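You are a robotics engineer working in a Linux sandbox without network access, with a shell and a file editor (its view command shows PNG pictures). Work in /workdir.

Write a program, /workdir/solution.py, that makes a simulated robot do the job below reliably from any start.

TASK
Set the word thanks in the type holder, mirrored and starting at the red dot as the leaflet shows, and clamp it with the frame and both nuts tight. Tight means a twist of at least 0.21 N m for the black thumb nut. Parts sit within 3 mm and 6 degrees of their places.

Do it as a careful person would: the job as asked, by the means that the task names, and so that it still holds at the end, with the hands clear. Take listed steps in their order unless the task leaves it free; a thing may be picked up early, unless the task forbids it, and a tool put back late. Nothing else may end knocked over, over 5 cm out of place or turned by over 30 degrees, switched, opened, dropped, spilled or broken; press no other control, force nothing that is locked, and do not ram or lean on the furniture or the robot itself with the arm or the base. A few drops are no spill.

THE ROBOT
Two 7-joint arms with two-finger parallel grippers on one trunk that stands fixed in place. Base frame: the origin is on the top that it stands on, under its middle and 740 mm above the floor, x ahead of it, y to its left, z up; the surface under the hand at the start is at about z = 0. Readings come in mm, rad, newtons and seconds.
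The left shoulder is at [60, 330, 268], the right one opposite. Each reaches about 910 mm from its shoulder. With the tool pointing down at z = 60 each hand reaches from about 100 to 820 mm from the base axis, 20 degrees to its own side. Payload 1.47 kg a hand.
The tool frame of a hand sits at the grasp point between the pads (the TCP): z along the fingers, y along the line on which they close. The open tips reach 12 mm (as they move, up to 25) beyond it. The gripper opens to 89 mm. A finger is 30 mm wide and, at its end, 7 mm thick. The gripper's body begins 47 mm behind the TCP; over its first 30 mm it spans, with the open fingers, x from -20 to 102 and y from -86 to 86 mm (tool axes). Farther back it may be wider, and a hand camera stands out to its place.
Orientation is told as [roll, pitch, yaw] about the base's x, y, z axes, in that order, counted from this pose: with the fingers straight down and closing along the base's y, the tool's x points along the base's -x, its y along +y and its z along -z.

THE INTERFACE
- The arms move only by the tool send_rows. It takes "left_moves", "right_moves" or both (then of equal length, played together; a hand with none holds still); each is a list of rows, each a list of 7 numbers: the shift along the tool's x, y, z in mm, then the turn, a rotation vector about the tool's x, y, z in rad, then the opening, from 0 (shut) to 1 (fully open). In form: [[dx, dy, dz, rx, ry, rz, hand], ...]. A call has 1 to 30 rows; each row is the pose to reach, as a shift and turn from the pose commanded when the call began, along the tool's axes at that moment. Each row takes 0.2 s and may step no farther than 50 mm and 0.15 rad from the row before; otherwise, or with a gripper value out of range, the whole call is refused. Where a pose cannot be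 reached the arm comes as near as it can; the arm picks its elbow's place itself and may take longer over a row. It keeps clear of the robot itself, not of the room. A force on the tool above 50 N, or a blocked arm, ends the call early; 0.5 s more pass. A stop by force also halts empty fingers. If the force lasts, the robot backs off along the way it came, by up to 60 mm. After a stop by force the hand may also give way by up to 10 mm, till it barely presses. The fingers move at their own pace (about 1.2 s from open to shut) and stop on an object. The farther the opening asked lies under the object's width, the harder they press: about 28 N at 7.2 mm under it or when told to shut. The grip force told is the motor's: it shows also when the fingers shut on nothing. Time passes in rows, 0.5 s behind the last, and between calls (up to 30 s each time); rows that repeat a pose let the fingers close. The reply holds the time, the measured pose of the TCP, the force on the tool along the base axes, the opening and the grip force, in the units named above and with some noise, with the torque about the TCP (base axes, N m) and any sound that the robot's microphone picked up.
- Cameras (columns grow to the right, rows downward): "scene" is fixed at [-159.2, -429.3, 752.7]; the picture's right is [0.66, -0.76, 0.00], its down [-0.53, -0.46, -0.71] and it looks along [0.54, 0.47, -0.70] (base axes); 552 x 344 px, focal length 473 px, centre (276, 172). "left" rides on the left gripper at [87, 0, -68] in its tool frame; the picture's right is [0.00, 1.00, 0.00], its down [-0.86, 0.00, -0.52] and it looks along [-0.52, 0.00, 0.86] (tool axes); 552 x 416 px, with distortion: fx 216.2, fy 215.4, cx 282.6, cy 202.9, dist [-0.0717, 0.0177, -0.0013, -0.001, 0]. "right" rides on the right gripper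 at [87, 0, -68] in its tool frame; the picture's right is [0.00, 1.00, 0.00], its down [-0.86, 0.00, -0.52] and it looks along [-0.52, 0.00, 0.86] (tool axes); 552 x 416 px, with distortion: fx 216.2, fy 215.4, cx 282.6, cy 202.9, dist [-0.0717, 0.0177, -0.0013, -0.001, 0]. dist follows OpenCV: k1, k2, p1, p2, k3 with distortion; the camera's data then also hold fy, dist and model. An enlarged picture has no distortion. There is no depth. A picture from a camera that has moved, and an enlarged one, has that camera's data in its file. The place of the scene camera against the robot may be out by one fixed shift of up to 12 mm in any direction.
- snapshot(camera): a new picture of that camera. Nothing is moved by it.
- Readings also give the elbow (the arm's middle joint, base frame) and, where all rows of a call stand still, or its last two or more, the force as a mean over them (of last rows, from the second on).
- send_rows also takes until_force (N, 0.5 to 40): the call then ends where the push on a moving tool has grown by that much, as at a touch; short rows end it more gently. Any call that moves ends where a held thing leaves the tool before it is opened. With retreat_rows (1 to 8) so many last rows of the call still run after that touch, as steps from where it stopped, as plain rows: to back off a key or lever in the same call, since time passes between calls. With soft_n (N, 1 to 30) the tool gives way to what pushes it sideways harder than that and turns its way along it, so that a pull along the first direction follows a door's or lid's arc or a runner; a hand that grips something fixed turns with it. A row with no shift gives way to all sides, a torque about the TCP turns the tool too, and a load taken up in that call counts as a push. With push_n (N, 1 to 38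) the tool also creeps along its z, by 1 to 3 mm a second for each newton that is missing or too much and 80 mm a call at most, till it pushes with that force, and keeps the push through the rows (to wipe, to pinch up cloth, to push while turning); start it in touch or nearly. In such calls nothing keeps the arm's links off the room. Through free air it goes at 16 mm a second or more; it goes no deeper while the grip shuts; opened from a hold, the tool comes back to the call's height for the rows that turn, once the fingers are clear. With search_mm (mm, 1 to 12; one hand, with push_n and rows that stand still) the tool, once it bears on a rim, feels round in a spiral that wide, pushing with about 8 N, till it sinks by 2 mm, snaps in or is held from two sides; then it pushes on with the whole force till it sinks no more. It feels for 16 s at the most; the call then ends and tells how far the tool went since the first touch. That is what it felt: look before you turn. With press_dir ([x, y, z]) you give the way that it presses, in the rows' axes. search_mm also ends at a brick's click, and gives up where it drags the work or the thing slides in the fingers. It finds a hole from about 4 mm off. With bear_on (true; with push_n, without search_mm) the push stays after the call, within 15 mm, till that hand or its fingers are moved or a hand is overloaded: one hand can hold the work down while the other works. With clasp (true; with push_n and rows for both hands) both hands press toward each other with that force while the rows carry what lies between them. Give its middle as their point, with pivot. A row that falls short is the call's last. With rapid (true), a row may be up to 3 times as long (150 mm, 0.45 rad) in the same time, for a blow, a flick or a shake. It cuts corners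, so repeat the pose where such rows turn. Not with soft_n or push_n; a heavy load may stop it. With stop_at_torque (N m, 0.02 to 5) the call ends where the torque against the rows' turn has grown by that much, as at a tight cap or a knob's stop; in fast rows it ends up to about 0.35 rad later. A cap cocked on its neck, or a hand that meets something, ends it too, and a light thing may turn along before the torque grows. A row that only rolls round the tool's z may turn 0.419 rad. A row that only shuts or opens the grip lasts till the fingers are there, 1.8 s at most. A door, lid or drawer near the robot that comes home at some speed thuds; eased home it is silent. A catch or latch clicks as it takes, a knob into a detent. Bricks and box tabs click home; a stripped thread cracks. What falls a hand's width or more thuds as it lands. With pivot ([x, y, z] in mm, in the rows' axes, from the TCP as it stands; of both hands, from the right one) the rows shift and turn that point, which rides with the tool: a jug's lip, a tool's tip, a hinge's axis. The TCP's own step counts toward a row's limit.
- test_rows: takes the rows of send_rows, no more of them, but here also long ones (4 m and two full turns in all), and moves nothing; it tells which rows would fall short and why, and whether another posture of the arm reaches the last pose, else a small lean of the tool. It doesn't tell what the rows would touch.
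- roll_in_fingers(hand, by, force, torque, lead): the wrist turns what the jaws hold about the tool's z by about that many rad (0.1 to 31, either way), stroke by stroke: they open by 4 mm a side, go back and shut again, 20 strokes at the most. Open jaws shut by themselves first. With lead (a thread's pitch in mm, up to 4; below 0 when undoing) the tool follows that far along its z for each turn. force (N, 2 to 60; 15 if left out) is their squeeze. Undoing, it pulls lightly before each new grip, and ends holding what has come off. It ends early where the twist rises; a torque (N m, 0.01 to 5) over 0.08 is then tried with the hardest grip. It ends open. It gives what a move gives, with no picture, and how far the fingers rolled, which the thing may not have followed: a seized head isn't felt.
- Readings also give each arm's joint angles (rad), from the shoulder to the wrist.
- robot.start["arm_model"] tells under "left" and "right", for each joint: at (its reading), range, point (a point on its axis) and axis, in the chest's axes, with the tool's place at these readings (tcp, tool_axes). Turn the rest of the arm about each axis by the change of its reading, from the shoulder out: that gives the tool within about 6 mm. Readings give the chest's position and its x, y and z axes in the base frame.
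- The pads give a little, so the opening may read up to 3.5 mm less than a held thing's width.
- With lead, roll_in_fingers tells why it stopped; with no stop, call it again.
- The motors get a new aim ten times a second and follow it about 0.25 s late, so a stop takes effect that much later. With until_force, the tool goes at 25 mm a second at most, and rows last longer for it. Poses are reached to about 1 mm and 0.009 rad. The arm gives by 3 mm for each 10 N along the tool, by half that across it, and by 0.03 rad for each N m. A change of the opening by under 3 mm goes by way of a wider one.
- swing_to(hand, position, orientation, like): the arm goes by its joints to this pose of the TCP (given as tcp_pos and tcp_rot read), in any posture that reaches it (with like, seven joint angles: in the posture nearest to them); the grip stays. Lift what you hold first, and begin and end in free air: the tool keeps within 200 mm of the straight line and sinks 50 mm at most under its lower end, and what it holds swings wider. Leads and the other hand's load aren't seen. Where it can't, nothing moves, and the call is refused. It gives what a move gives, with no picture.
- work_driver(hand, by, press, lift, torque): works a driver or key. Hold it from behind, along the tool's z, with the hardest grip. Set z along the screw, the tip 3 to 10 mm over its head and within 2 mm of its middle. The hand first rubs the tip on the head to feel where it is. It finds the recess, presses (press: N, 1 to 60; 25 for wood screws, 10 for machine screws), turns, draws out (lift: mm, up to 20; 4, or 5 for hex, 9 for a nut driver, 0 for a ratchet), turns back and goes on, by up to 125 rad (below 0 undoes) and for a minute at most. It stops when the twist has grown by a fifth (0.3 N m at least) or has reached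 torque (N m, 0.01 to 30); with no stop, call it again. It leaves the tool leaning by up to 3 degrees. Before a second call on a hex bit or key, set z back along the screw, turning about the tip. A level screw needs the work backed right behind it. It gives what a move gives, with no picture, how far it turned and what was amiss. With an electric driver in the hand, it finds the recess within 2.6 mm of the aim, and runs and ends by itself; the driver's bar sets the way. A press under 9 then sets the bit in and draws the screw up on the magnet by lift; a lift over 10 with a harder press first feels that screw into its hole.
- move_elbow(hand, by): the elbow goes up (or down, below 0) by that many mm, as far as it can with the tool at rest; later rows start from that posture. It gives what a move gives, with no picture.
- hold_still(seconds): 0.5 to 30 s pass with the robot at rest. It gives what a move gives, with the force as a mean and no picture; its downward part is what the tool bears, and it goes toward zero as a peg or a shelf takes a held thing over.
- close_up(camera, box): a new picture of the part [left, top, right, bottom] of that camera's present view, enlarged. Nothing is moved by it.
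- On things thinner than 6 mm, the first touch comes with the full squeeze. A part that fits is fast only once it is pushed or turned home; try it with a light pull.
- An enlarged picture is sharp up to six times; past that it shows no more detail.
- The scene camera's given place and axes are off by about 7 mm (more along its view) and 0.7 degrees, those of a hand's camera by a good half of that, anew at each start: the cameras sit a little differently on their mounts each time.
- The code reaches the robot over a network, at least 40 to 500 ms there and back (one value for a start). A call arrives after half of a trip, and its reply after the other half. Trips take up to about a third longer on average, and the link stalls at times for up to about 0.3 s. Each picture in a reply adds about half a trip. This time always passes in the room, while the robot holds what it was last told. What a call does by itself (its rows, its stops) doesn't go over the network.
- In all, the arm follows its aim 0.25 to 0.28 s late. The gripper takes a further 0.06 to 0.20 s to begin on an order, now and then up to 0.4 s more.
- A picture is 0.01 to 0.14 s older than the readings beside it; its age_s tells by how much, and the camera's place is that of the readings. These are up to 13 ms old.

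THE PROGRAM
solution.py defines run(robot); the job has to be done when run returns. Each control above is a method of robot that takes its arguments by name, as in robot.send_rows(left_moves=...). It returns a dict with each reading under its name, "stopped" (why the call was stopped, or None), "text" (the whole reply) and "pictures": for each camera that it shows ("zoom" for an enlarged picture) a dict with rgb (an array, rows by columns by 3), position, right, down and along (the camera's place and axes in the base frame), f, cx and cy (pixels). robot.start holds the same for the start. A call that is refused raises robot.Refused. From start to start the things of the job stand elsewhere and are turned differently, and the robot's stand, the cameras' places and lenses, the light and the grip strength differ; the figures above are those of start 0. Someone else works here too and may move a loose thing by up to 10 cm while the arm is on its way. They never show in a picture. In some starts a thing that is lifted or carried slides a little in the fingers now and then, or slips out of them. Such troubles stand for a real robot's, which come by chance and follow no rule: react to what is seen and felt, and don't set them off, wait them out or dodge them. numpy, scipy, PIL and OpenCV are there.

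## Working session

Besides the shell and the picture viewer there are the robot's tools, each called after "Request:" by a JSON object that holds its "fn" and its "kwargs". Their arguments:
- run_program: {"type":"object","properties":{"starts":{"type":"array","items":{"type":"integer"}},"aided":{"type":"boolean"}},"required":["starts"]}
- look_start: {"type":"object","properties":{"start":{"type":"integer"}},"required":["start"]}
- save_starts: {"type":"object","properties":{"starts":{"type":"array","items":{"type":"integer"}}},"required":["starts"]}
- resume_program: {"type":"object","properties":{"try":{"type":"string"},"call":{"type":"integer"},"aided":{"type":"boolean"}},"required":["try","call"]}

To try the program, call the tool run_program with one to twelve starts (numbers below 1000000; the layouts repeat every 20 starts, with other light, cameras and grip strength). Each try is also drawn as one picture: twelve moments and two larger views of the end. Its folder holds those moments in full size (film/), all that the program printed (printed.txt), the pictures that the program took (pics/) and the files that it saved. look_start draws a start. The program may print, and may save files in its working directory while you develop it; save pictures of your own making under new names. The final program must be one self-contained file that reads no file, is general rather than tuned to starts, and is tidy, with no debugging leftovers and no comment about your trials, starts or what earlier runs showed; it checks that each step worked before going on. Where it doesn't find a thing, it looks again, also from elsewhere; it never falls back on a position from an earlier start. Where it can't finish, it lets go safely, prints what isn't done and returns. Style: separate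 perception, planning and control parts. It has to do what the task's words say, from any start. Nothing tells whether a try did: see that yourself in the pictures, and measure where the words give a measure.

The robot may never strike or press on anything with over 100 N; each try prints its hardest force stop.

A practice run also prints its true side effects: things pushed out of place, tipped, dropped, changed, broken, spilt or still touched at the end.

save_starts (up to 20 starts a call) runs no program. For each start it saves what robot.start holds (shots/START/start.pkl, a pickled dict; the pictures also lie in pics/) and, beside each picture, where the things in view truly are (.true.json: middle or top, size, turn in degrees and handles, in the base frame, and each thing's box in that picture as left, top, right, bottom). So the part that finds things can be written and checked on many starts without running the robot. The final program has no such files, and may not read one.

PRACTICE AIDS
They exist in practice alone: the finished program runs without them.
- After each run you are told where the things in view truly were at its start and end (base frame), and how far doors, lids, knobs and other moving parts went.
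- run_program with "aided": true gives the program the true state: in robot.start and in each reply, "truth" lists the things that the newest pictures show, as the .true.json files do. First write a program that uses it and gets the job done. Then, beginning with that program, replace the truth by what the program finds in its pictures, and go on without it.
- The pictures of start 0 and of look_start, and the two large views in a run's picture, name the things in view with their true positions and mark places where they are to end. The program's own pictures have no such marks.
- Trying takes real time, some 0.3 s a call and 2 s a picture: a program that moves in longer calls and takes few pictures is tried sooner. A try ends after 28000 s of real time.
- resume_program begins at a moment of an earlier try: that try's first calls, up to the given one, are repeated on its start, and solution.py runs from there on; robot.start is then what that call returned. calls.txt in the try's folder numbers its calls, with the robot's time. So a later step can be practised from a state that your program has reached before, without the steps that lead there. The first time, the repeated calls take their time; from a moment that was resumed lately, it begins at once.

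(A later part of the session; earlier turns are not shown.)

```bash
cd /workdir; cat src/c_see.py src/d_arm.py
```

```text
# ======================================================================================
# Perception
# ======================================================================================

NOMINAL_MOUNT = shift(86.6, 0, -68.2) @ turn("y", -31.143) @ turn("z", 90)
MOUNT_SPREAD = np.array([10, 10, 10, 0.01, 0.01, 0.01])
EDGE_NOISE = 0.4  # mm per sample, made generous because neighbouring samples err alike
SURE, LIKELY = 0.78, 0.5  # scores
UPRIGHT = 40  # degrees of tilt at most
WORK_MIDDLE = (300, 0)
FREE = np.array([20, 20, 20, 0.5, 0.5, 0.5])
SAME_LEVEL = np.array([20, 20, 0.1, 0.001, 0.001, 0.5])


class Camera:
    """A hand camera's true place on its tool, and the offset of its reported poses."""

    def __init__(self, picture):
        self.lens = np.array([[picture["f"], 0, picture["cx"]],
                              [0, picture.get("fy", picture["f"]), picture["cy"]], [0, 0, 1]])
        self.distortion = np.array(picture.get("dist", np.zeros(5)), float)
        self.size = np.array(picture["rgb"].shape[1::-1])
        self.mount = NOMINAL_MOUNT
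        self.offset = np.eye(4)
        self.pairs = []

    def compare(self, reported, measured):
        """Takes in the tool's pose as a picture tells it and as the arm tells it."""
        self.pairs.append((reported, measured))
        axes = spin(np.mean([to_step(b @ inverse(a))[3:] for a, b in self.pairs], 0))
        self.offset = rigid(axes, np.mean([b[:3, 3] - axes @ a[:3, 3] for a, b in self.pairs], 0))

    def box(self, tool, points, margin):
        """The part of the plain picture that shows these points with a margin (mm)."""
        local = moved(inverse(tool @ self.mount), points)
        local[:, 2] = local[:, 2].clip(20)
        rays = at_height((local[:, :2] / local[:, 2:]).clip(-1.5, 1.5), 1)
        pixels = cv2.projectPoints(rays, np.zeros(3), np.zeros(3), self.lens, self.distortion)[0][:, 0]
        border = margin * self.lens[0, 0] / local[:, 2:]
        low = (pixels - border).min(0).clip(0, self.size - 40)
        high = (pixels + border).max(0).clip(low + 40, self.size)
        return [int(value) for value in (*low, *high)]


class View:
    """An enlarged picture of a hand camera."""

    def __init__(self, picture, camera, gap):
        self.camera, self.gap = camera, gap
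        self.focal, self.centre = picture["f"], np.array([picture["cx"], picture["cy"]])
        axes = Rotation.from_matrix(np.transpose([picture[key] for key in ("right", "down", "along")]))
        self.reported_tool = rigid(axes.as_matrix(), picture["position"]) @ inverse(NOMINAL_MOUNT)
        self.colours = cv2.GaussianBlur(picture["rgb"].astype(np.float32), (0, 0), 0.8)
        self.brightness = float(np.percentile(self.colours[::4, ::4, 0], 80))
        self.shades = np.log(self.colours + 0.15 * self.brightness + 1)
        self.size = np.array(self.colours.shape[1::-1])

    @property
    def tool(self):
        return self.camera.offset @ self.reported_tool

    @property
    def pose(self):
        return self.tool @ self.camera.mount

    @property
    def eye(self):
        return self.pose[:3, 3]

    def pixels(self, points):
        local = moved(inverse(self.pose), points)
        return local[..., :2] / local[..., 2:].clip(1) * self.focal + self.centre

    def inside(self, pixels):
        return ((pixels > 3) & (pixels < self.size - 4)).all(-1)

    def shows(self, points, others=(), margin=0.5):
        """Which points lie in the picture, hidden neither by the hand nor by other parts."""
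        seen, eye = self.inside(self.pixels(points)), self.eye
        for part in (Part(gripper_shape(round(self.gap)), self.tool), *others):
            seen &= ~part.hides(points, eye, margin)
        return seen


def sample(image, pixels):
    pixels = pixels.astype(np.float32)
    return cv2.remap(image, pixels[..., 0], pixels[..., 1], cv2.INTER_LINEAR, borderMode=cv2.BORDER_REPLICATE)


def ramp(values, zero, one):
    return np.clip((values - zero) / (one - zero), 0, 1)


def likeness(colour, rgb, brightness):
    """From 0 to 1, how much pixels look like one of the parts' colours."""
    red, green, blue = np.moveaxis(rgb + 2.0, -1, 0)
    if colour == "brass":
        glare = ramp(red / min(brightness, 220), 1.0, 1.1)
        return np.maximum(glare, ramp(blue / red, 0.58, 0.38) * ramp(green / red, 0.35, 0.5))
    if colour == "black":
        return ramp(np.maximum(red, blue) / brightness, 0.65, 0.45) * ramp(blue / red, 0.35, 0.55)
    if colour == "cream":
        return ramp(red / brightness, 0.5, 0.7) * ramp(blue / red, 0.3, 0.45)
    if colour == "blue":
        return ramp(blue / red, 1.05, 1.25)
    if colour == "red":
        return ramp(green / red, 0.72, 0.55) * ramp(blue / green, 0.6, 0.8)
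    return ramp(blue / red, 0.7, 0.85) * ramp(blue / red, 1.45, 1.25)


def colour_score(view, part, others=()):
    """The share of a part's visible skin that has its colours."""
    if not part.shape.dabs:
        return 1.0
    eye, values = view.eye, [np.zeros(1)]
    for colour, places, normal in part.shape.dabs:
        points = moved(part.pose, places)
        if unit(eye - points.mean(0)) @ part.pose[:3, :3] @ normal > 0.3:
            points = points[view.shows(points, others) & ~part.hides(points, eye, -0.1)]
            if len(points):
                values.append(likeness(colour, sample(view.colours, view.pixels(points)[None])[0], view.brightness))
    return float(np.concatenate(values).mean())


def facing_edges(part, eye):
    """Places, directions and weights of the edges that a part shows to an eye (own frame)."""
    edges, eye = part.shape.edges, moved(inverse(part.pose), eye)
    places, along, outward = edges[:, :3], edges[:, 3:6], edges[:, 6:9]
    across = np.cross(along, unit(places - eye))
    weights, across = length(across), unit(across)
    agreement = (across * outward).sum(1)
    outline = abs(agreement) > np.where(edges[:, 10] > 0, 0.707, 0.96)
    weights = weights * np.where(outline, 1, edges[:, 10])
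    for solid in part.shape.solids:
        weights[solid.hides(places, eye, -0.03)] = 0
    bulge = np.where(outline[:, None], across * np.sign(agreement)[:, None], outward)
    places = places + edges[:, 9:10] * (bulge - np.sqrt(2) * outward)
    keep = weights > 0.1
    return places[keep], along[keep], weights[keep]


class Matches:
    """For each visible edge sample of a part, the nearby edge in a view, as a plane of sight."""

    LEAST_CONTRAST = 0.02

    def __init__(self, view, part, others, reach):
        places, along, weights = facing_edges(part, view.eye)
        points = moved(part.pose, places)
        seen = view.shows(points, others) if part.shape.solids else view.inside(view.pixels(points))
        self.view, self.places, self.expected = view, places[seen], weights[seen]
        self.weights, self.planes, self.pixel = np.zeros(0), np.zeros((0, 3)), 1.0
        if not seen.any():
            return
        pixels = view.pixels(points[seen])
        tangents = unit(view.pixels(moved(part.pose, self.places + 0.1 * along[seen])) - pixels)
        normals = tangents[:, ::-1] * (1, -1)
        self.pixel = moved(inverse(view.pose), points[seen])[:, 2].mean() / view.focal
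        offsets, contrast = self.strongest_steps(pixels, tangents, normals, max(2.0, reach / self.pixel))
        rays = at_height((pixels + offsets[:, None] * normals - view.centre) / view.focal, 1)
        self.planes = unit(np.cross(rays, at_height(tangents, 0)))
        self.weights = self.expected * ramp(contrast, self.LEAST_CONTRAST, 2.5 * self.LEAST_CONTRAST)

    def strongest_steps(self, pixels, tangents, normals, reach):
        steps = 0.5 * np.arange(-int(2 * reach) - 2, int(2 * reach) + 3)
        lines = pixels[:, None] + steps[None, :, None] * normals[:, None]
        profiles = np.mean([sample(self.view.colours, lines + k * tangents[:, None]) for k in (-2, 0, 2)], 0)
        profiles /= profiles.mean(1, keepdims=True) + 0.15 * self.view.brightness + 1
        slopes = length(profiles[:, 2:] - profiles[:, :-2])
        before, here, after, steps = slopes[:, :-2], slopes[:, 1:-1], slopes[:, 2:], steps[2:-2]
        merit = np.sqrt(here) * (here > before) * (here >= after) * np.exp(-(steps / reach) ** 2)
        best = np.arange(len(pixels)), merit.argmax(1)
        bend = before[best] - 2 * here[best] + after[best] - 1e-9
        fraction = (0.5 * (before[best] - after[best]) / bend).clip(-1, 1)
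        return steps[best[1]] + 0.5 * fraction, here[best] * (merit[best] > 0)

    def misses(self, pose):
        """How far each sample lies off its plane, and how that changes with the pose."""
        relative = inverse(self.view.pose) @ pose
        planes = self.planes @ relative[:3, :3]
        return (moved(relative, self.places) * self.planes).sum(1), np.c_[planes, np.cross(self.places, planes)]

    def share(self, pose):
        """The share of the expected edges that is found in place."""
        close = ramp(abs(self.misses(pose)[0]) / max(0.3, self.pixel), 1.5, 0.8)
        return float(self.weights @ close / (self.expected.sum() + 3))


def align(start, sights, reaches, spread, others=()):
    """The pose near a start that lays the shape of each (view, shape) onto its edges."""
    pose, stiffness = start, (EDGE_NOISE / np.asarray(spread)) ** 2
    for reach in reaches:
        found = [Matches(view, Part(shape, pose), others, reach) for view, shape in sights]
        for _ in range(4):
            curvature, pull = np.diag(stiffness), stiffness * to_step(inverse(start) @ pose)
            for matches in found:
                misses, slopes = matches.misses(pose)
                scale = max(0.15, reach / 3, 0.5 * matches.pixel)
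                weights = matches.weights / (1 + (misses / scale) ** 2) / max(1, 2.5 * matches.pixel) ** 2
                curvature += slopes.T * weights @ slopes
                pull += slopes.T @ (weights * misses)
            pose = pose @ from_step(-np.linalg.solve(curvature, pull))
    return pose


def fit(part, views, reaches=(2, 1.5, 1.2, 0.7, 0.4), spread=FREE, others=()):
    return Part(part.shape, align(part.pose, [(view, part.shape) for view in views], reaches, spread, others))


def score(part, views, others=()):
    """From 0 to 1, how well a part's edges and colours agree with the views."""
    return float(np.mean([Matches(view, part, others, 0.6).share(part.pose) * colour_score(view, part, others)
                          for view in views]))


def edge_maps(view, centre, half, cell, bins):
    """For each direction, how strong an edge the view shows over a level square."""
    steps = np.arange(-half, half + 1) * cell
    pixels = view.pixels(grid(steps, steps, [0]) + centre).reshape(len(steps), len(steps), 2)
    blur = 0.4 * cell * view.focal / length(view.eye - centre)
    flat = sample(cv2.GaussianBlur(view.shades, (0, 0), blur), pixels)
    along_x, along_y = (cv2.Sobel(flat, -1, *order) / 8 for order in ((0, 1), (1, 0)))
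    doubled = ((along_x + 1j * along_y) ** 2).sum(-1)
    strength, phase = view.inside(pixels) * abs(doubled) / (abs(doubled) + 0.04 ** 2), np.angle(doubled)
    return np.float32([cv2.GaussianBlur(strength * (np.cos(phase - 2 * np.pi * k / bins).clip(0) ** 2 - 0.15),
                                        (0, 0), 0.8) for k in range(bins)])


def sweep(views, guesses, radius, cell, peaks=1):
    """Slides each guessed part over a level square; gives (merit, part) for its best places."""
    bins, slide = 12, int(radius / cell)
    centre = np.mean([guess.middle for guess in guesses], 0)
    half = slide + int(1.5 * max(guess.shape.radius for guess in guesses) / cell) + 4
    windows = [np.lib.stride_tricks.sliding_window_view(edge_maps(view, centre, half, cell, bins),
                                                        (2 * slide + 1,) * 2, (1, 2)) for view in views]
    eyes, results = [view.eye for view in views], []
    for guess in guesses:
        merits = 0
        for eye, window in zip(eyes, windows):
            places, along, weights = (values[::2] for values in facing_edges(guess, eye))
            rays = moved(guess.pose, np.array([places, places + 0.1 * along])) - eye
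            spots, ahead = (rays * (centre[2] - eye[2]) / rays[..., 2:] + eye - centre)[..., :2]
            normal = np.arctan2(*(ahead - spots).T[::-1]) + np.pi / 2
            cells = (np.round(spots / cell).astype(int) + half - slide).clip(0, 2 * (half - slide))
            patches = window[np.round(normal / np.pi * bins).astype(int) % bins, cells[:, 0], cells[:, 1]]
            merits = merits + np.tensordot(np.float32(weights), patches, 1) / (weights.sum() + 10)
        for _ in range(peaks):
            row, column = np.unravel_index(merits.argmax(), merits.shape)
            results.append((float(merits.max()), guess.carried(shift((row - slide) * cell, (column - slide) * cell))))
            cv2.circle(merits, (int(column), int(row)), int(45 / cell), 0, -1)
    return results


def leaders(candidates, count):
    """The best of (merit, part), leaving out near copies."""
    chosen = []
    for _, part in sorted(candidates, key=lambda candidate: -candidate[0]):
        if not any(near(part.pose, other.pose, 8, 14) for other in chosen):
            chosen.append(part)
        if len(chosen) == count:
            break
    return chosen


def calibrate(finger_views):
    """Finds the camera's place on its tool from views of the fingers."""
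    view = finger_views[0]
    guesses = [Part(finger_outline(view.gap), shift(z=height) @ view.tool) for height in range(-12, 13, 2)]
    fingers = leaders(sweep([view], guesses, 16, 0.4), 1)[0]
    sights = [(view, finger_outline(view.gap)) for view in finger_views]
    view.camera.mount = inverse(align(fingers.pose, sights, (1, 1, 0.6, 0.4), MOUNT_SPREAD)) @ view.pose


def best_of(parts, views, others=()):
    """(score, part) for the part that agrees best with the views."""
    return max(((score(part, views, others), part) for part in parts), key=lambda pair: pair[0])


def find_board(views):
    guesses = [Part(BOARD, shift(*WORK_MIDDLE) @ turn("z", yaw)) for yaw in range(-12, 13)]
    return best_of([fit(part, views, (6, 4, 3, 2), SAME_LEVEL) for part in leaders(sweep(views, guesses, 220, 4), 3)],
                   views)


def spot_bars(views, shape, level):
    """Likely places of the holder or the frame in wide views."""
    guesses = [Part(shape, shift(*WORK_MIDDLE, level) @ yaw) for yaw in yaws(3, 180)]
    parts = [fit(part, views, (4, 3, 2), SAME_LEVEL) for part in leaders(sweep(views, guesses, 300, 3, 3), 8)]
    return sorted(parts, key=lambda part: -score(part, views))


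def spot_small_things(view, known):
    """Places where a wide view shows a spot that stands out from the surface round it."""
    cell, height = 2.0, 18
    xs, ys = np.arange(0, 640, cell), np.arange(-640, 640, cell)
    points = grid(xs, ys, [height])
    flat = sample(np.uint8(view.colours), view.pixels(points).reshape(len(xs), len(ys), 2))
    ratio = np.log((flat + 12.0) / (cv2.medianBlur(flat, 51) + 12.0))
    spots = (ratio[..., 2] < -0.6) | (ratio[..., 2] - ratio[..., 0] < -0.35)
    spots = cv2.morphologyEx(np.uint8(spots), cv2.MORPH_CLOSE, np.ones((5, 5)))
    spots[spots > 0] = view.shows(points[spots.ravel() > 0], known, 4)
    share = cv2.GaussianBlur(np.float32(cv2.morphologyEx(spots, cv2.MORPH_OPEN, np.ones((5, 5)))), (0, 0), 5)
    peaks = ((share == cv2.dilate(share, np.ones((15, 15)))) & (share > 0.2)).ravel()
    return points[peaks][np.argsort(-share.ravel()[peaks])]


def rested(shape, attitude, place, floor):
    """A part in an attitude with its middle over a place and its lowest corner on the floor."""
    pose = attitude @ shift(*-shape.middle)
    return Part(shape, shift(*place[:2], floor - moved(pose, shape.cloud)[:, 2].min()) @ pose)


def upright_attitudes(shape):
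    return yaws(10, 360 / shape.symmetry)


def fallen_attitudes(shape):
    if shape is NUT:
        return [yaw @ turn("x", 90) for yaw in yaws(10)] + [yaw @ turn("x", 180) for yaw in yaws(10, 30)]
    falls = [turn("y", 90), turn("x", 103), turn("x", 180), turn("y", -90), turn("x", -103)]
    return [yaw @ fall for fall in falls[:3 if shape.symmetry == 2 else 5] for yaw in yaws(10)]


def brink(board, place):
    """The point of the board's upper edge next to a place, with x pointing off the board."""
    sides = [board.pose @ turn("z", 90 * k) @ shift(BOARD_HALF[k % 2], 0, BOARD_TOP) for k in range(4)]
    side = max(sides, key=lambda side: moved(inverse(side), place)[0])
    return side @ shift(y=moved(inverse(side), place)[1])


def beyond_board(board, place):
    return moved(inverse(brink(board, place)), place)[0]


def tipped(part, board):
    """A part that stands level with the board's top, tipped over its edge down to the table."""
    hinge = brink(board, part.middle)
    points = moved(inverse(hinge) @ part.pose, part.shape.cloud)
    lean = np.degrees(np.arcsin(BOARD_TOP / points[points[:, 2] < 0.5, 0].max(initial=2 * BOARD_TOP)))
    return Part(part.shape, hinge @ turn("y", lean) @ inverse(hinge) @ part.pose)


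def ways_to_rest(shape, attitude, place, board):
    beyond = beyond_board(board, place)
    ways = [rested(shape, attitude, place, BOARD_TOP * (beyond < 5))]
    if -12 < beyond < 30:
        ways += [tipped(rested(shape, attitude, moved(brink(board, place), (out, 0, 0)), BOARD_TOP), board)
                 for out in (1, 9)]
    return ways


def best_match(views, guesses, radius, others=(), spread=FREE):
    """(score, part) for the best of the guesses after sliding and fitting them."""
    parts = leaders(sweep(views, guesses, radius, min(1.0, 0.5 + guesses[0].shape.radius / 100)), 3)
    parts = [fit(part, views, spread=spread, others=others) for part in parts]
    if guesses[0].shape is FRAME:  # few edges tell its place along its length
        parts += [fit(Part(FRAME, parts[0].pose @ shift(x)), views, (1, 0.7, 0.4), spread, others) for x in range(-5, 6)]
    return best_of(parts, views, others)


def turned_about(part, degrees):
    """The part turned about its own z by each of the angles."""
    return [Part(part.shape, part.pose @ turn("z", yaw)) for yaw in degrees]


def settle_holder(views, rough, board, others=()):
    """(score, part) for the holder near a rough place: on the board, on the table or leaning."""
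    def rests(part):
        level = Part(part.shape, shift(*part.middle[:2], BOARD_TOP) @ heading(part.pose))
        drift = (level.middle - tipped(level, board).middle)[:2]
        return [level, tipped(level.carried(shift(*drift)), board), level.carried(shift(z=-BOARD_TOP))]

    found = []
    for way in range(1 if beyond_board(board, rough.middle) < -15 else 3):
        part = best_match(views, turned_about(rests(rough)[way], np.arange(-4, 5)), 10, others, SAME_LEVEL)[1]
        found.append(fit(rests(part)[way], views, (1.2, 0.7, 0.4), SAME_LEVEL, others))
    return best_of(found, views, others)


def dot_redness(view, holder):
    """How red the view is where the holder's dot should be."""
    points = moved(holder.pose, grid(np.arange(-2.5, 3), np.arange(-2.5, 3), [0]) + RED_DOT)
    return float(likeness("red", sample(view.colours, view.pixels(points)[None]), view.brightness).mean())


def grounded(part, eye, supports):
    """One view tells depth and tilt poorly. So a nearly level part is levelled, and one that nearly
    rests on a support or the table is slid along the line of sight until it does."""
    sight = part.middle - eye
    if tilt(part.pose) < 200 / part.shape.radius:
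        part = Part(part.shape, shift(*part.middle) @ heading(part.pose) @ shift(*-part.shape.middle))
    shares = np.linspace(-0.035, 0.035, 71)
    rooms = np.array([clearance(part.carried(shift(*share * sight)), supports) for share in shares])
    return part.carried(shift(*shares[np.argmax(rooms < 0)] * sight)) if rooms[0] > 0 > rooms[-1] else part


def identify(views, place, board, shapes, others=()):
    """(score, part) for the type or nut that the views show near a place."""
    found = []
    for attitudes in (upright_attitudes, fallen_attitudes):
        for shape in shapes:
            guesses = [way for attitude in attitudes(shape) for way in ways_to_rest(shape, attitude, place, board)]
            found.append(best_match(views, guesses, 18, others))
        found.sort(key=lambda pair: -pair[0])
        if found[0][0] > SURE:
            break
    return found[0][0], grounded(found[0][1], views[0].eye, [board])


class Scene:
    """What is known of the things on the table."""

    def __init__(self, shoulders):
        self.stand = Part(stand_shape(shoulders), np.eye(4))
        self.board = None
        self.holder = None  # with all that has been set in it
        self.seated = {}  # for each filled seat, the part in the holder's frame
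        self.loose = []

    @property
    def fixtures(self):
        return [self.stand] + ([Part(SURROUNDINGS, self.board.pose)] if self.board else [])

    def things(self, but=None):
        return [part for part in (self.holder, *self.loose) if part not in (None, but)]

    def forget(self, part):
        self.loose = [other for other in self.loose if other is not part]

    def fill(self, seat, part):
        """Notes a part as sitting in a seat; with None, the seat as empty."""
        self.seated.pop(seat, None)
        if part:
            self.seated[seat] = part.carried(inverse(self.holder.pose))
        self.holder = Part(joined("holder", [Part(HOLDER, np.eye(4)), *self.seated.values()]), self.holder.pose)

    def unaccounted(self):
        """The small shapes that a newly seen thing may have. Only an upright letter is surely read."""
        sure = [part.shape for part in (*self.loose, *self.seated.values()) if tilt(part.pose) < UPRIGHT]
        return [shape for shape in (*TYPES.values(), NUT) if sure.count(shape) < (2 if shape is NUT else 1)]


# ======================================================================================
# Planning: the arms
# ======================================================================================

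class Arm:
    """The kinematics of one arm in its elbow-up posture."""

    FREE_JOINTS = [0, 1, 3, 4, 5, 6]

    def __init__(self, model, chest):
        self.zero = np.array(model["at"])
        self.points = moved(chest, model["point"])
        self.axes = unit(np.array(model["axis"]) @ chest[:3, :3].T)
        self.tool = chest @ rigid(np.transpose(model["tool_axes"]), model["tcp"])
        self.shoulder = self.points[0]

    def forward(self, joints):
        """The tool's pose, and each joint's place and axis."""
        axes, origin = np.eye(3), np.zeros(3)
        places, directions = np.empty((7, 3)), np.empty((7, 3))
        for i, (point, axis) in enumerate(zip(self.points, self.axes)):
            places[i], directions[i] = axes @ point + origin, axes @ axis
            axes = axes @ spin(axis * (joints[i] - self.zero[i]))
            origin = places[i] - axes @ point
        return rigid(axes, origin) @ self.tool, places, directions

    def first_guess(self, goal):
        reach = moved(goal, (0, 0, -250)) - self.shoulder
        joints = np.array([np.arctan2(reach[1], reach[0]) * self.axes[0, 2], 0, 0, 2, 0, 1.2, 0])
        pose, _, directions = self.forward(joints)
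        joints[6] = np.arctan2(np.cross(pose[:3, 0], goal[:3, 0]) @ directions[6],
                               pose[:3, 0] @ goal[:3, 0])
        return joints

    def solve(self, goal, seed=None):
        """Joint angles that reach a pose, or None."""
        joints = self.first_guess(goal) if seed is None else seed.copy()
        for _ in range(40):
            pose, places, directions = self.forward(joints)
            twist = cv2.Rodrigues(goal[:3, :3] @ pose[:3, :3].T)[0].ravel()
            error = np.r_[(goal[:3, 3] - pose[:3, 3]) / 300, twist]
            if length(error) < 0.004:
                if seed is None:
                    joints[[4, 6]] = (joints[[4, 6]] + np.pi) % (2 * np.pi) - np.pi
                return joints
            slopes = np.c_[np.cross(directions, pose[:3, 3] - places) / 300, directions]
            slopes = slopes[self.FREE_JOINTS]
            step = np.linalg.solve(slopes @ slopes.T + 1e-3 * np.eye(6), slopes @ error)
            joints[self.FREE_JOINTS] += step * min(1, 0.35 / abs(step).max())
        return None

    def forearm(self, joints):
        """Points along the forearm, from the elbow to the wrist."""
        return np.linspace(*self.forward(joints)[1][[3, 5]], 6)

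    @staticmethod
    def strain(joints):
        """0 for an easy posture, rising toward the joints' ends; infinite beyond them."""
        excess = np.array([(joints[3] - 2.7) / 0.4, (0.9 - joints[3]) / 0.4,
                           (abs(joints[4]) - 1.2) / 1.2, (0.45 - abs(joints[5])) / 0.35,
                           (abs(joints[6]) - 2.3) / 0.6]).clip(0)
        return np.inf if excess.max() > 1 else float(excess @ excess)
```

```bash
cd /workdir; cat src/e_plan.py src/f_hand.py
```

```text
# ======================================================================================
# Planning: grips and moves
# ======================================================================================

FINGER_PLAY = 10.0  # how much wider than a part the fingers open
STAND_OFF = 70.0  # from how far behind a grip the part is looked at
FOREARM_RADIUS = 48.0
STEEPEST_TOOL = 62.0
TRAVEL_HEIGHTS = (120, 160, 210, 270)


@dataclass(eq=False)
class Grip:
    """The tool's pose in a part's frame and the width that the fingers close on."""

    tool: np.ndarray
    width: float
    weakness: float = 0.0


@dataclass(eq=False)
class Move:
    """A hand takes a part to its seat or, with a goal, sets it down elsewhere."""

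    cost: float
    hand: "Hand"
    grip: Grip
    goal: np.ndarray = None


def forearm_room(arm, joints, obstacles):
    points = arm.forearm(joints)
    return min(obstacle.distance(points).min() for obstacle in obstacles) - FOREARM_RADIUS


def setting_grips(shape):
    """Grips from above with which a part can be seated."""
    if shape is NUT:
        width, x, tips, turns = NUT_FLATS, 0, (4.5, 6.5, 8.5), yaws(30)
    elif shape is FRAME:
        width, x, tips, turns = FRAME_WIDTH, 0, (-2.5, 1.2), yaws(180)
    else:  # the fingers stay clear of the side that is to meet the letter before
        width, x, tips, turns = TYPE_DEPTH, shape.corners[:, 0].max() - FINGER_HALF - 3, (16, 20), yaws(180)
    return [Grip(flip @ shift(x, 0, tip + tip_reach(width)) @ yaw @ DOWN, width, 0.3 * rank)
            for flip in yaws(180 if x and shape.symmetry == 2 else 360)
            for yaw in turns for rank, tip in enumerate(tips)]


def grip_faces(shape):
    """Pairs of opposite faces: their middle with y across them, their distance and half sizes."""
    if shape is NUT:
        return [(shift(z=8.5) @ yaw, NUT_FLATS, (3, 5)) for yaw in yaws(30, 180)]
    if shape is FRAME:
        return [(shift(x, 0, FRAME_HEIGHT / 2), FRAME_WIDTH, (12, 2)) for x in (0, -30, 30)]
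    half, body = shape.corners[:, 0].max(), shift(z=(FOOT_HEIGHT + TYPE_HEIGHT) / 2)
    return [(body, TYPE_DEPTH, (half, 11)), (shift(z=FOOT_HEIGHT / 2), FOOT_DEPTH, (half, 6)),
            (shift(z=TYPE_HEIGHT / 2) @ turn("z", 90), 2 * half, (TYPE_DEPTH / 2, 16))]


def turning_grips(part, attitude, obstacles):
    """Grips with which a part can be taken as it lies and set down in another attitude."""
    ground = moved(attitude, part.shape.cloud)[:, 2].min()
    for middle, width, (half_x, half_z) in grip_faces(part.shape):
        face = moved(middle, grid(np.linspace(-half_x, half_x, 9), [0], np.linspace(-half_z, half_z, 9)))
        fingers = Shape("fingers", gripper_shape(width + 4).solids[:4])
        for roll in range(0, 360, 15):
            tool = middle @ turn("y", roll)
            if max(tilt(pose @ tool @ DOWN) for pose in (part.pose, attitude)) > STEEPEST_TOOL:
                continue
            options = []
            for aside, depth in grid(np.arange(-16, 17, 4), np.arange(-6, 13, 2)):
                pose = tool @ shift(aside, 0, depth - tip_reach(width))
                x, _, z = moved(inverse(pose), face).T
                options.append((np.mean((abs(x) < 14) & (z < tip_reach(width) - 1)) - abs(aside) / 400, pose))
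            for cover, pose in sorted(options, key=lambda option: -option[0]):
                points = moved(pose, fingers.cloud)
                if (cover > 0.18 and moved(attitude, points)[:, 2].min() > ground + 2.5
                        and moved(part.pose, points)[:, 2].min() > 2 and part.distance(points).min() > 1.5
                        and clearance(Part(fingers, part.pose @ pose), obstacles) > 2):
                    yield from (Grip(pose @ yaw, width, 1 - cover) for yaw in yaws(180))
                    break


class Planner:
    """Chooses hands, grips, free places and routes."""

    def __init__(self, scene, hands):
        self.scene, self.hands = scene, hands
        self.failures = []  # (hand, tool pose) of grips that did not work

    def obstacles(self, but=None, hands=()):
        """All things but one, and hands at the given poses."""
        hands = [Part(hand_shape(FULL_GAP), pose) for pose in hands]
        return [part for part in (self.scene.board, *self.scene.fixtures, *self.scene.things(but), *hands) if part]

    def cost(self, hand, tool, gaps, but=None):
        """How awkward a tool pose is; infinite where it cannot be reached or something is in the way."""
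        obstacles = self.obstacles(but, [self.parking(other) for other in self.hands if other is not hand])
        room = min(clearance(Part(hand_shape(round(gap)), tool), obstacles) for gap in gaps)
        joints = hand.arm.solve(tool) if room > 0.5 else None
        if joints is None or forearm_room(hand.arm, joints, obstacles) < 0:
            return np.inf
        crossing = max(0.0, 100 - hand.sign * tool[1, 3]) / 800
        failures = sum(other is hand and near(tool, pose, 15, 20) for other, pose in self.failures)
        turning = abs(joints - hand.joints).max() / 30
        return hand.arm.strain(joints) + 0.5 / room + crossing + turning + failures + tilt(tool @ DOWN) / 200

    def grip_cost(self, hand, pose, grip, but=None):
        """The cost of holding a part at a pose with a grip, and of the way there."""
        tool, wide = pose @ grip.tool, grip.width + FINGER_PLAY
        cost = self.cost(hand, tool, (wide, grip.width), but)
        return cost if cost == np.inf else max(cost, self.cost(hand, tool @ shift(z=-STAND_OFF), (wide,), but))

    def seating(self, hand, grip, seat, but=None):
        """(cost, twin) for the easiest way to fill a seat with a part held by a grip."""
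        return min(((self.grip_cost(hand, self.scene.holder.pose @ twin.pose, grip, but), twin)
                    for twin in seat.twins()), key=lambda pair: pair[0])

    def picks(self, part, grips):
        """The moves that can take a part with one of the grips, the easiest first."""
        moves = [Move(grip.weakness + self.grip_cost(hand, part.pose, grip, part), hand, grip)
                 for grip in grips for hand in self.hands]
        return sorted((move for move in moves if move.cost < np.inf), key=lambda move: move.cost)

    def seating_move(self, part, seat):
        moves = self.picks(part, setting_grips(part.shape))[:8] if tilt(part.pose) < UPRIGHT else []
        for move in moves:
            move.cost += self.seating(move.hand, move.grip, seat, part)[0]
        return min((move for move in moves if move.cost < np.inf), key=lambda move: move.cost, default=None)

    def free_places(self, hand, shape, but=None):
        """Some places on the board with room round them, the handiest first."""
        places = moved(self.scene.board.pose, grid(np.arange(-110, 91, 20), np.arange(-260, 261, 20), [RAIL_TOP - 2]))
        room = np.min([part.distance(places) for part in (*self.scene.fixtures, *self.scene.things(but))], 0)
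        merit = room.clip(max=70) - abs(length((places - hand.arm.shoulder)[:, :2]) - 380) / 6
        merit[room < min(35, shape.radius + 10)] = -np.inf
        for _ in range(4):
            if merit.max() > -np.inf:
                place = places[merit.argmax()]
                merit[length(places - place) < 70] = -np.inf
                yield place

    def set_downs(self, hand, shape, grip, attitude, but=None):
        """Poses at which a hand can set a part down in an attitude, the easy ones first."""
        for place in self.free_places(hand, shape, but):
            goals = [rested(shape, yaw @ attitude, place, BOARD_TOP) for yaw in yaws(30)]
            goals = [(self.grip_cost(hand, goal.pose, grip, but), goal.pose) for goal in goals
                     if clearance(goal, self.scene.fixtures + self.scene.things(but)) > 5]
            yield from (pose for cost, pose in sorted(goals, key=lambda pair: pair[0]) if cost < np.inf)

    def turning_move(self, part, attitude, acceptable=lambda goal: True):
        grips = list(turning_grips(part, attitude, self.obstacles(part)))
        for move in self.picks(part, grips)[:10]:
            goals = itertools.islice(self.set_downs(move.hand, part.shape, move.grip, attitude, part), 8)
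            move.goal = next(filter(acceptable, goals), None)
            if move.goal is not None:
                return move
        return None

    def next_move(self, part, seat):
        """Takes a part to its seat or else stands it, or failing that lays it, in a free place."""
        def easily_stood_up(goal):
            move = self.turning_move(Part(part.shape, goal), np.eye(4))
            return move and move.cost < 1.8

        on_side = turn("y", 90)
        move = (self.seating_move(part, seat) or self.turning_move(part, np.eye(4))
                or self.turning_move(part, on_side, easily_stood_up)
                or self.turning_move(part, on_side @ turn("z", 180), easily_stood_up))
        if not move:
            raise Setback(f"no hand can take the {part.shape.name} where it is")
        return move

    def strokes(self, nut):
        """(hand, tool pose, degrees): where and how far a hand can turn a seated nut in one stroke."""
        options = []
        for hand in self.hands:
            tools = [nut.pose @ shift(z=7 + tip_reach(NUT_FLATS)) @ DOWN @ yaw for yaw in yaws(15)]
            costs = [self.grip_cost(hand, tool, Grip(np.eye(4), NUT_FLATS + 4)) for tool in tools] * 2
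            options += [(max(costs[first:first + steps + 1]) + 4 / steps, hand, tools[first], 15 * steps)
                        for first in range(0, 24, 2) for steps in range(2, 11, 2)]
        cost, *stroke = min(options, key=lambda option: option[0])
        if cost == np.inf:
            raise Setback("no hand has room to turn the nut")
        return stroke

    def viewpoint(self, hand, place, distance):
        """(cost, tool pose) for an easy look at a place from above."""
        tools = [shift(*place) @ yaw @ DOWN @ shift(-aside, 0, -distance)
                 for yaw in yaws(30) for aside in (0, -0.3 * distance, 0.8 * distance)]
        return min(((self.cost(hand, tool, (hand.gap,)) + apart(hand.aim, tool)[1] / 600
                     + length((tool[:3, 3] - place)[:2]) / 300, tool) for tool in tools), key=lambda pair: pair[0])

    def parking(self, hand):
        """A pose beside the board, out of the other hand's way, from which its camera looks inward."""
        x, y, _ = moved(self.scene.board.pose, (10, hand.sign * 390, 0))
        return shift(np.clip(x, 290, 330), y, 250) @ turn("z", hand.sign * 110) @ DOWN

    def routes(self, hand, goal):
        """Ways to a goal that keep an arm and its load clear of everything. Each is a list of
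        (pose, joints): the hand rises to the first, swings to the others and sinks to the goal."""
        bodies = [Part(hand_shape(round(hand.gap)), np.eye(4))] + [hand.load] * bool(hand.load)
        obstacles = self.obstacles(hands=[other.pose for other in self.hands if other is not hand])

        def room(joints):
            tool = hand.arm.forward(joints)[0]
            return min(forearm_room(hand.arm, joints, obstacles), *(clearance(body.carried(tool), obstacles) for body in bodies))

        for detour, height in itertools.product((None, 120, 0), TRAVEL_HEIGHTS):
            poses = [shift(z=max(0.0, height - pose[2, 3])) @ pose for pose in (hand.aim, goal)]
            if detour is not None:
                poses[1:1] = [rigid(pose[:3, :3], (300, hand.sign * detour, height)) for pose in poses]
            postures = [hand.arm.solve(poses[0], hand.joints), *map(hand.arm.solve, poses[1:])]
            if all(joints is not None for joints in postures):
                rooms = [room(joints) for ends in zip(postures, postures[1:]) for joints in np.linspace(*ends, 20)]
                if min(rooms) > min(15, 0.7 * rooms[0], 0.7 * rooms[-1]) - 2:
                    yield list(zip(poses, postures))


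# ======================================================================================
# Control: one hand
# ======================================================================================

class Hand:
    """Moves one arm by rows, keeps track of its commanded pose and takes its pictures."""

    MOST_ROWS = 30

    def __init__(self, robot, side):
        start = robot.start
        self.robot, self.side, self.reading = robot, side, start
        self.arm = Arm(start["arm_model"][side], rigid(np.transpose(start["chest axes"]), start["chest position"]))
        self.sign = float(np.sign(self.arm.shoulder[1]))
        self.camera = Camera(start["pictures"][side])
        self.aim, self.opening, self.settled = self.pose, self.gap, False
        self.load = None  # the held part, in the tool's frame
        self.source = None  # the pose at which that part was taken

    def value(self, name):
        return self.reading[f"{self.side}_{name}"]

    @property
    def pose(self):
        return rigid(Rotation.from_euler("xyz", self.value("tcp_rot")).as_matrix(), self.value("tcp_pos")) @ DOWN

    @property
    def gap(self):
        return self.value("finger_gap")

    @property
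    def twist(self):
        """The torque (N m) with which the tool turns what it holds about its z."""
        return -float(self.pose[:3, 2] @ self.value("wrist_torque"))

    @property
    def joints(self):
        return np.array(self.value("joint angles"))

    def note(self, reply, aim):
        """Takes in the reply to a move; tells why the move ended early, or None."""
        self.reading, self.settled = reply, False
        reason = reply["stopped"] or ("out of reach" if "out of reach" in reply["text"] else None)
        self.aim = self.pose if reason else aim
        return reason

    def insist(self, reason):
        if reason:
            raise Setback(f"the {self.side} hand's move ended early ({reason})")

    def send(self, poses, **options):
        """Plays one row for each pose; tells why that ended early, or None."""
        share = float(np.clip(self.opening / FULL_GAP, 0, 1))
        for first in range(0, len(poses), self.MOST_ROWS):
            batch = poses[first:first + self.MOST_ROWS]
            rows = [[*to_step(inverse(self.aim) @ pose).tolist(), share] for pose in batch]
            reason = self.note(self.robot.send_rows(**{f"{self.side}_moves": rows}, **options), batch[-1])
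            if reason:
                return reason
        return None

    def swing(self, goal, joints):
        """Goes by the joints to a pose, in the given posture."""
        orientation = Rotation.from_matrix((goal @ DOWN)[:3, :3]).as_euler("xyz")
        self.insist(self.note(self.robot.swing_to(hand=self.side, position=goal[:3, 3].tolist(),
                                                  orientation=orientation.tolist(), like=joints.tolist()), goal))

    def paced(self, goal, stride):
        """Evenly spaced poses on the way to a goal, a stride (mm and degrees) apart at most."""
        steps = int(max(np.array(apart(self.aim, goal)) / (stride, min(8, stride)))) + 1
        return [between(self.aim, goal, (step + 1) / steps) for step in range(steps)]

    def move(self, goal, stride=30.0):
        self.insist(self.send(self.paced(goal, stride)))

    def feel(self, goal, force, stride=2.0):
        """Moves gently toward a goal; tells whether a touch ended that early."""
        return self.send(self.paced(goal, stride), until_force=force) is not None

    def search(self, force, radius):
        """Presses along the tool and feels round until the load sinks in."""
        self.send([self.aim] * 10, push_n=force, search_mm=radius)
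        self.aim = self.pose

    def screw(self, degrees, torque, stride):
        """Turns the tool along a thread; tells whether the twist has reached the torque."""
        goal = self.aim @ turn("z", degrees) @ shift(z=THREAD_PITCH * degrees / 360)
        reason = self.send(self.paced(goal, stride), stop_at_torque=torque - min(0.0, self.twist))
        if reason and "torque" not in reason:
            self.insist(reason)
        return bool(reason)

    def trim(self, goal, tolerance=0.4, lever=30.0):
        """Corrects the command until the measured pose is the goal."""
        for _ in range(5):
            self.rest()
            error = to_step(inverse(self.pose) @ goal)
            if max(length(error[:2]), abs(error[2]) / 2, lever * abs(error[5])) < tolerance:
                break
            self.move(self.aim @ from_step(0.8 * error))

    def set_gap(self, gap):
        if abs(self.opening - gap) > 2.5:
            self.opening = gap
            self.send([self.aim])

    def rest(self):
        if not self.settled:
            self.reading, self.settled = self.robot.hold_still(seconds=0.5), True

    def view(self, box):
        reply = self.robot.close_up(camera=self.side, box=box)
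        view = View(reply["pictures"]["zoom"], self.camera, self.gap)
        self.camera.compare(view.reported_tool, self.pose)
        return view

    def look(self, points, margin):
        """An enlarged picture round the points."""
        self.rest()
        return self.view(self.camera.box(self.pose, points, margin))

    def overview(self):
        self.rest()
        return self.view([0, 0, *map(int, self.camera.size)])
```

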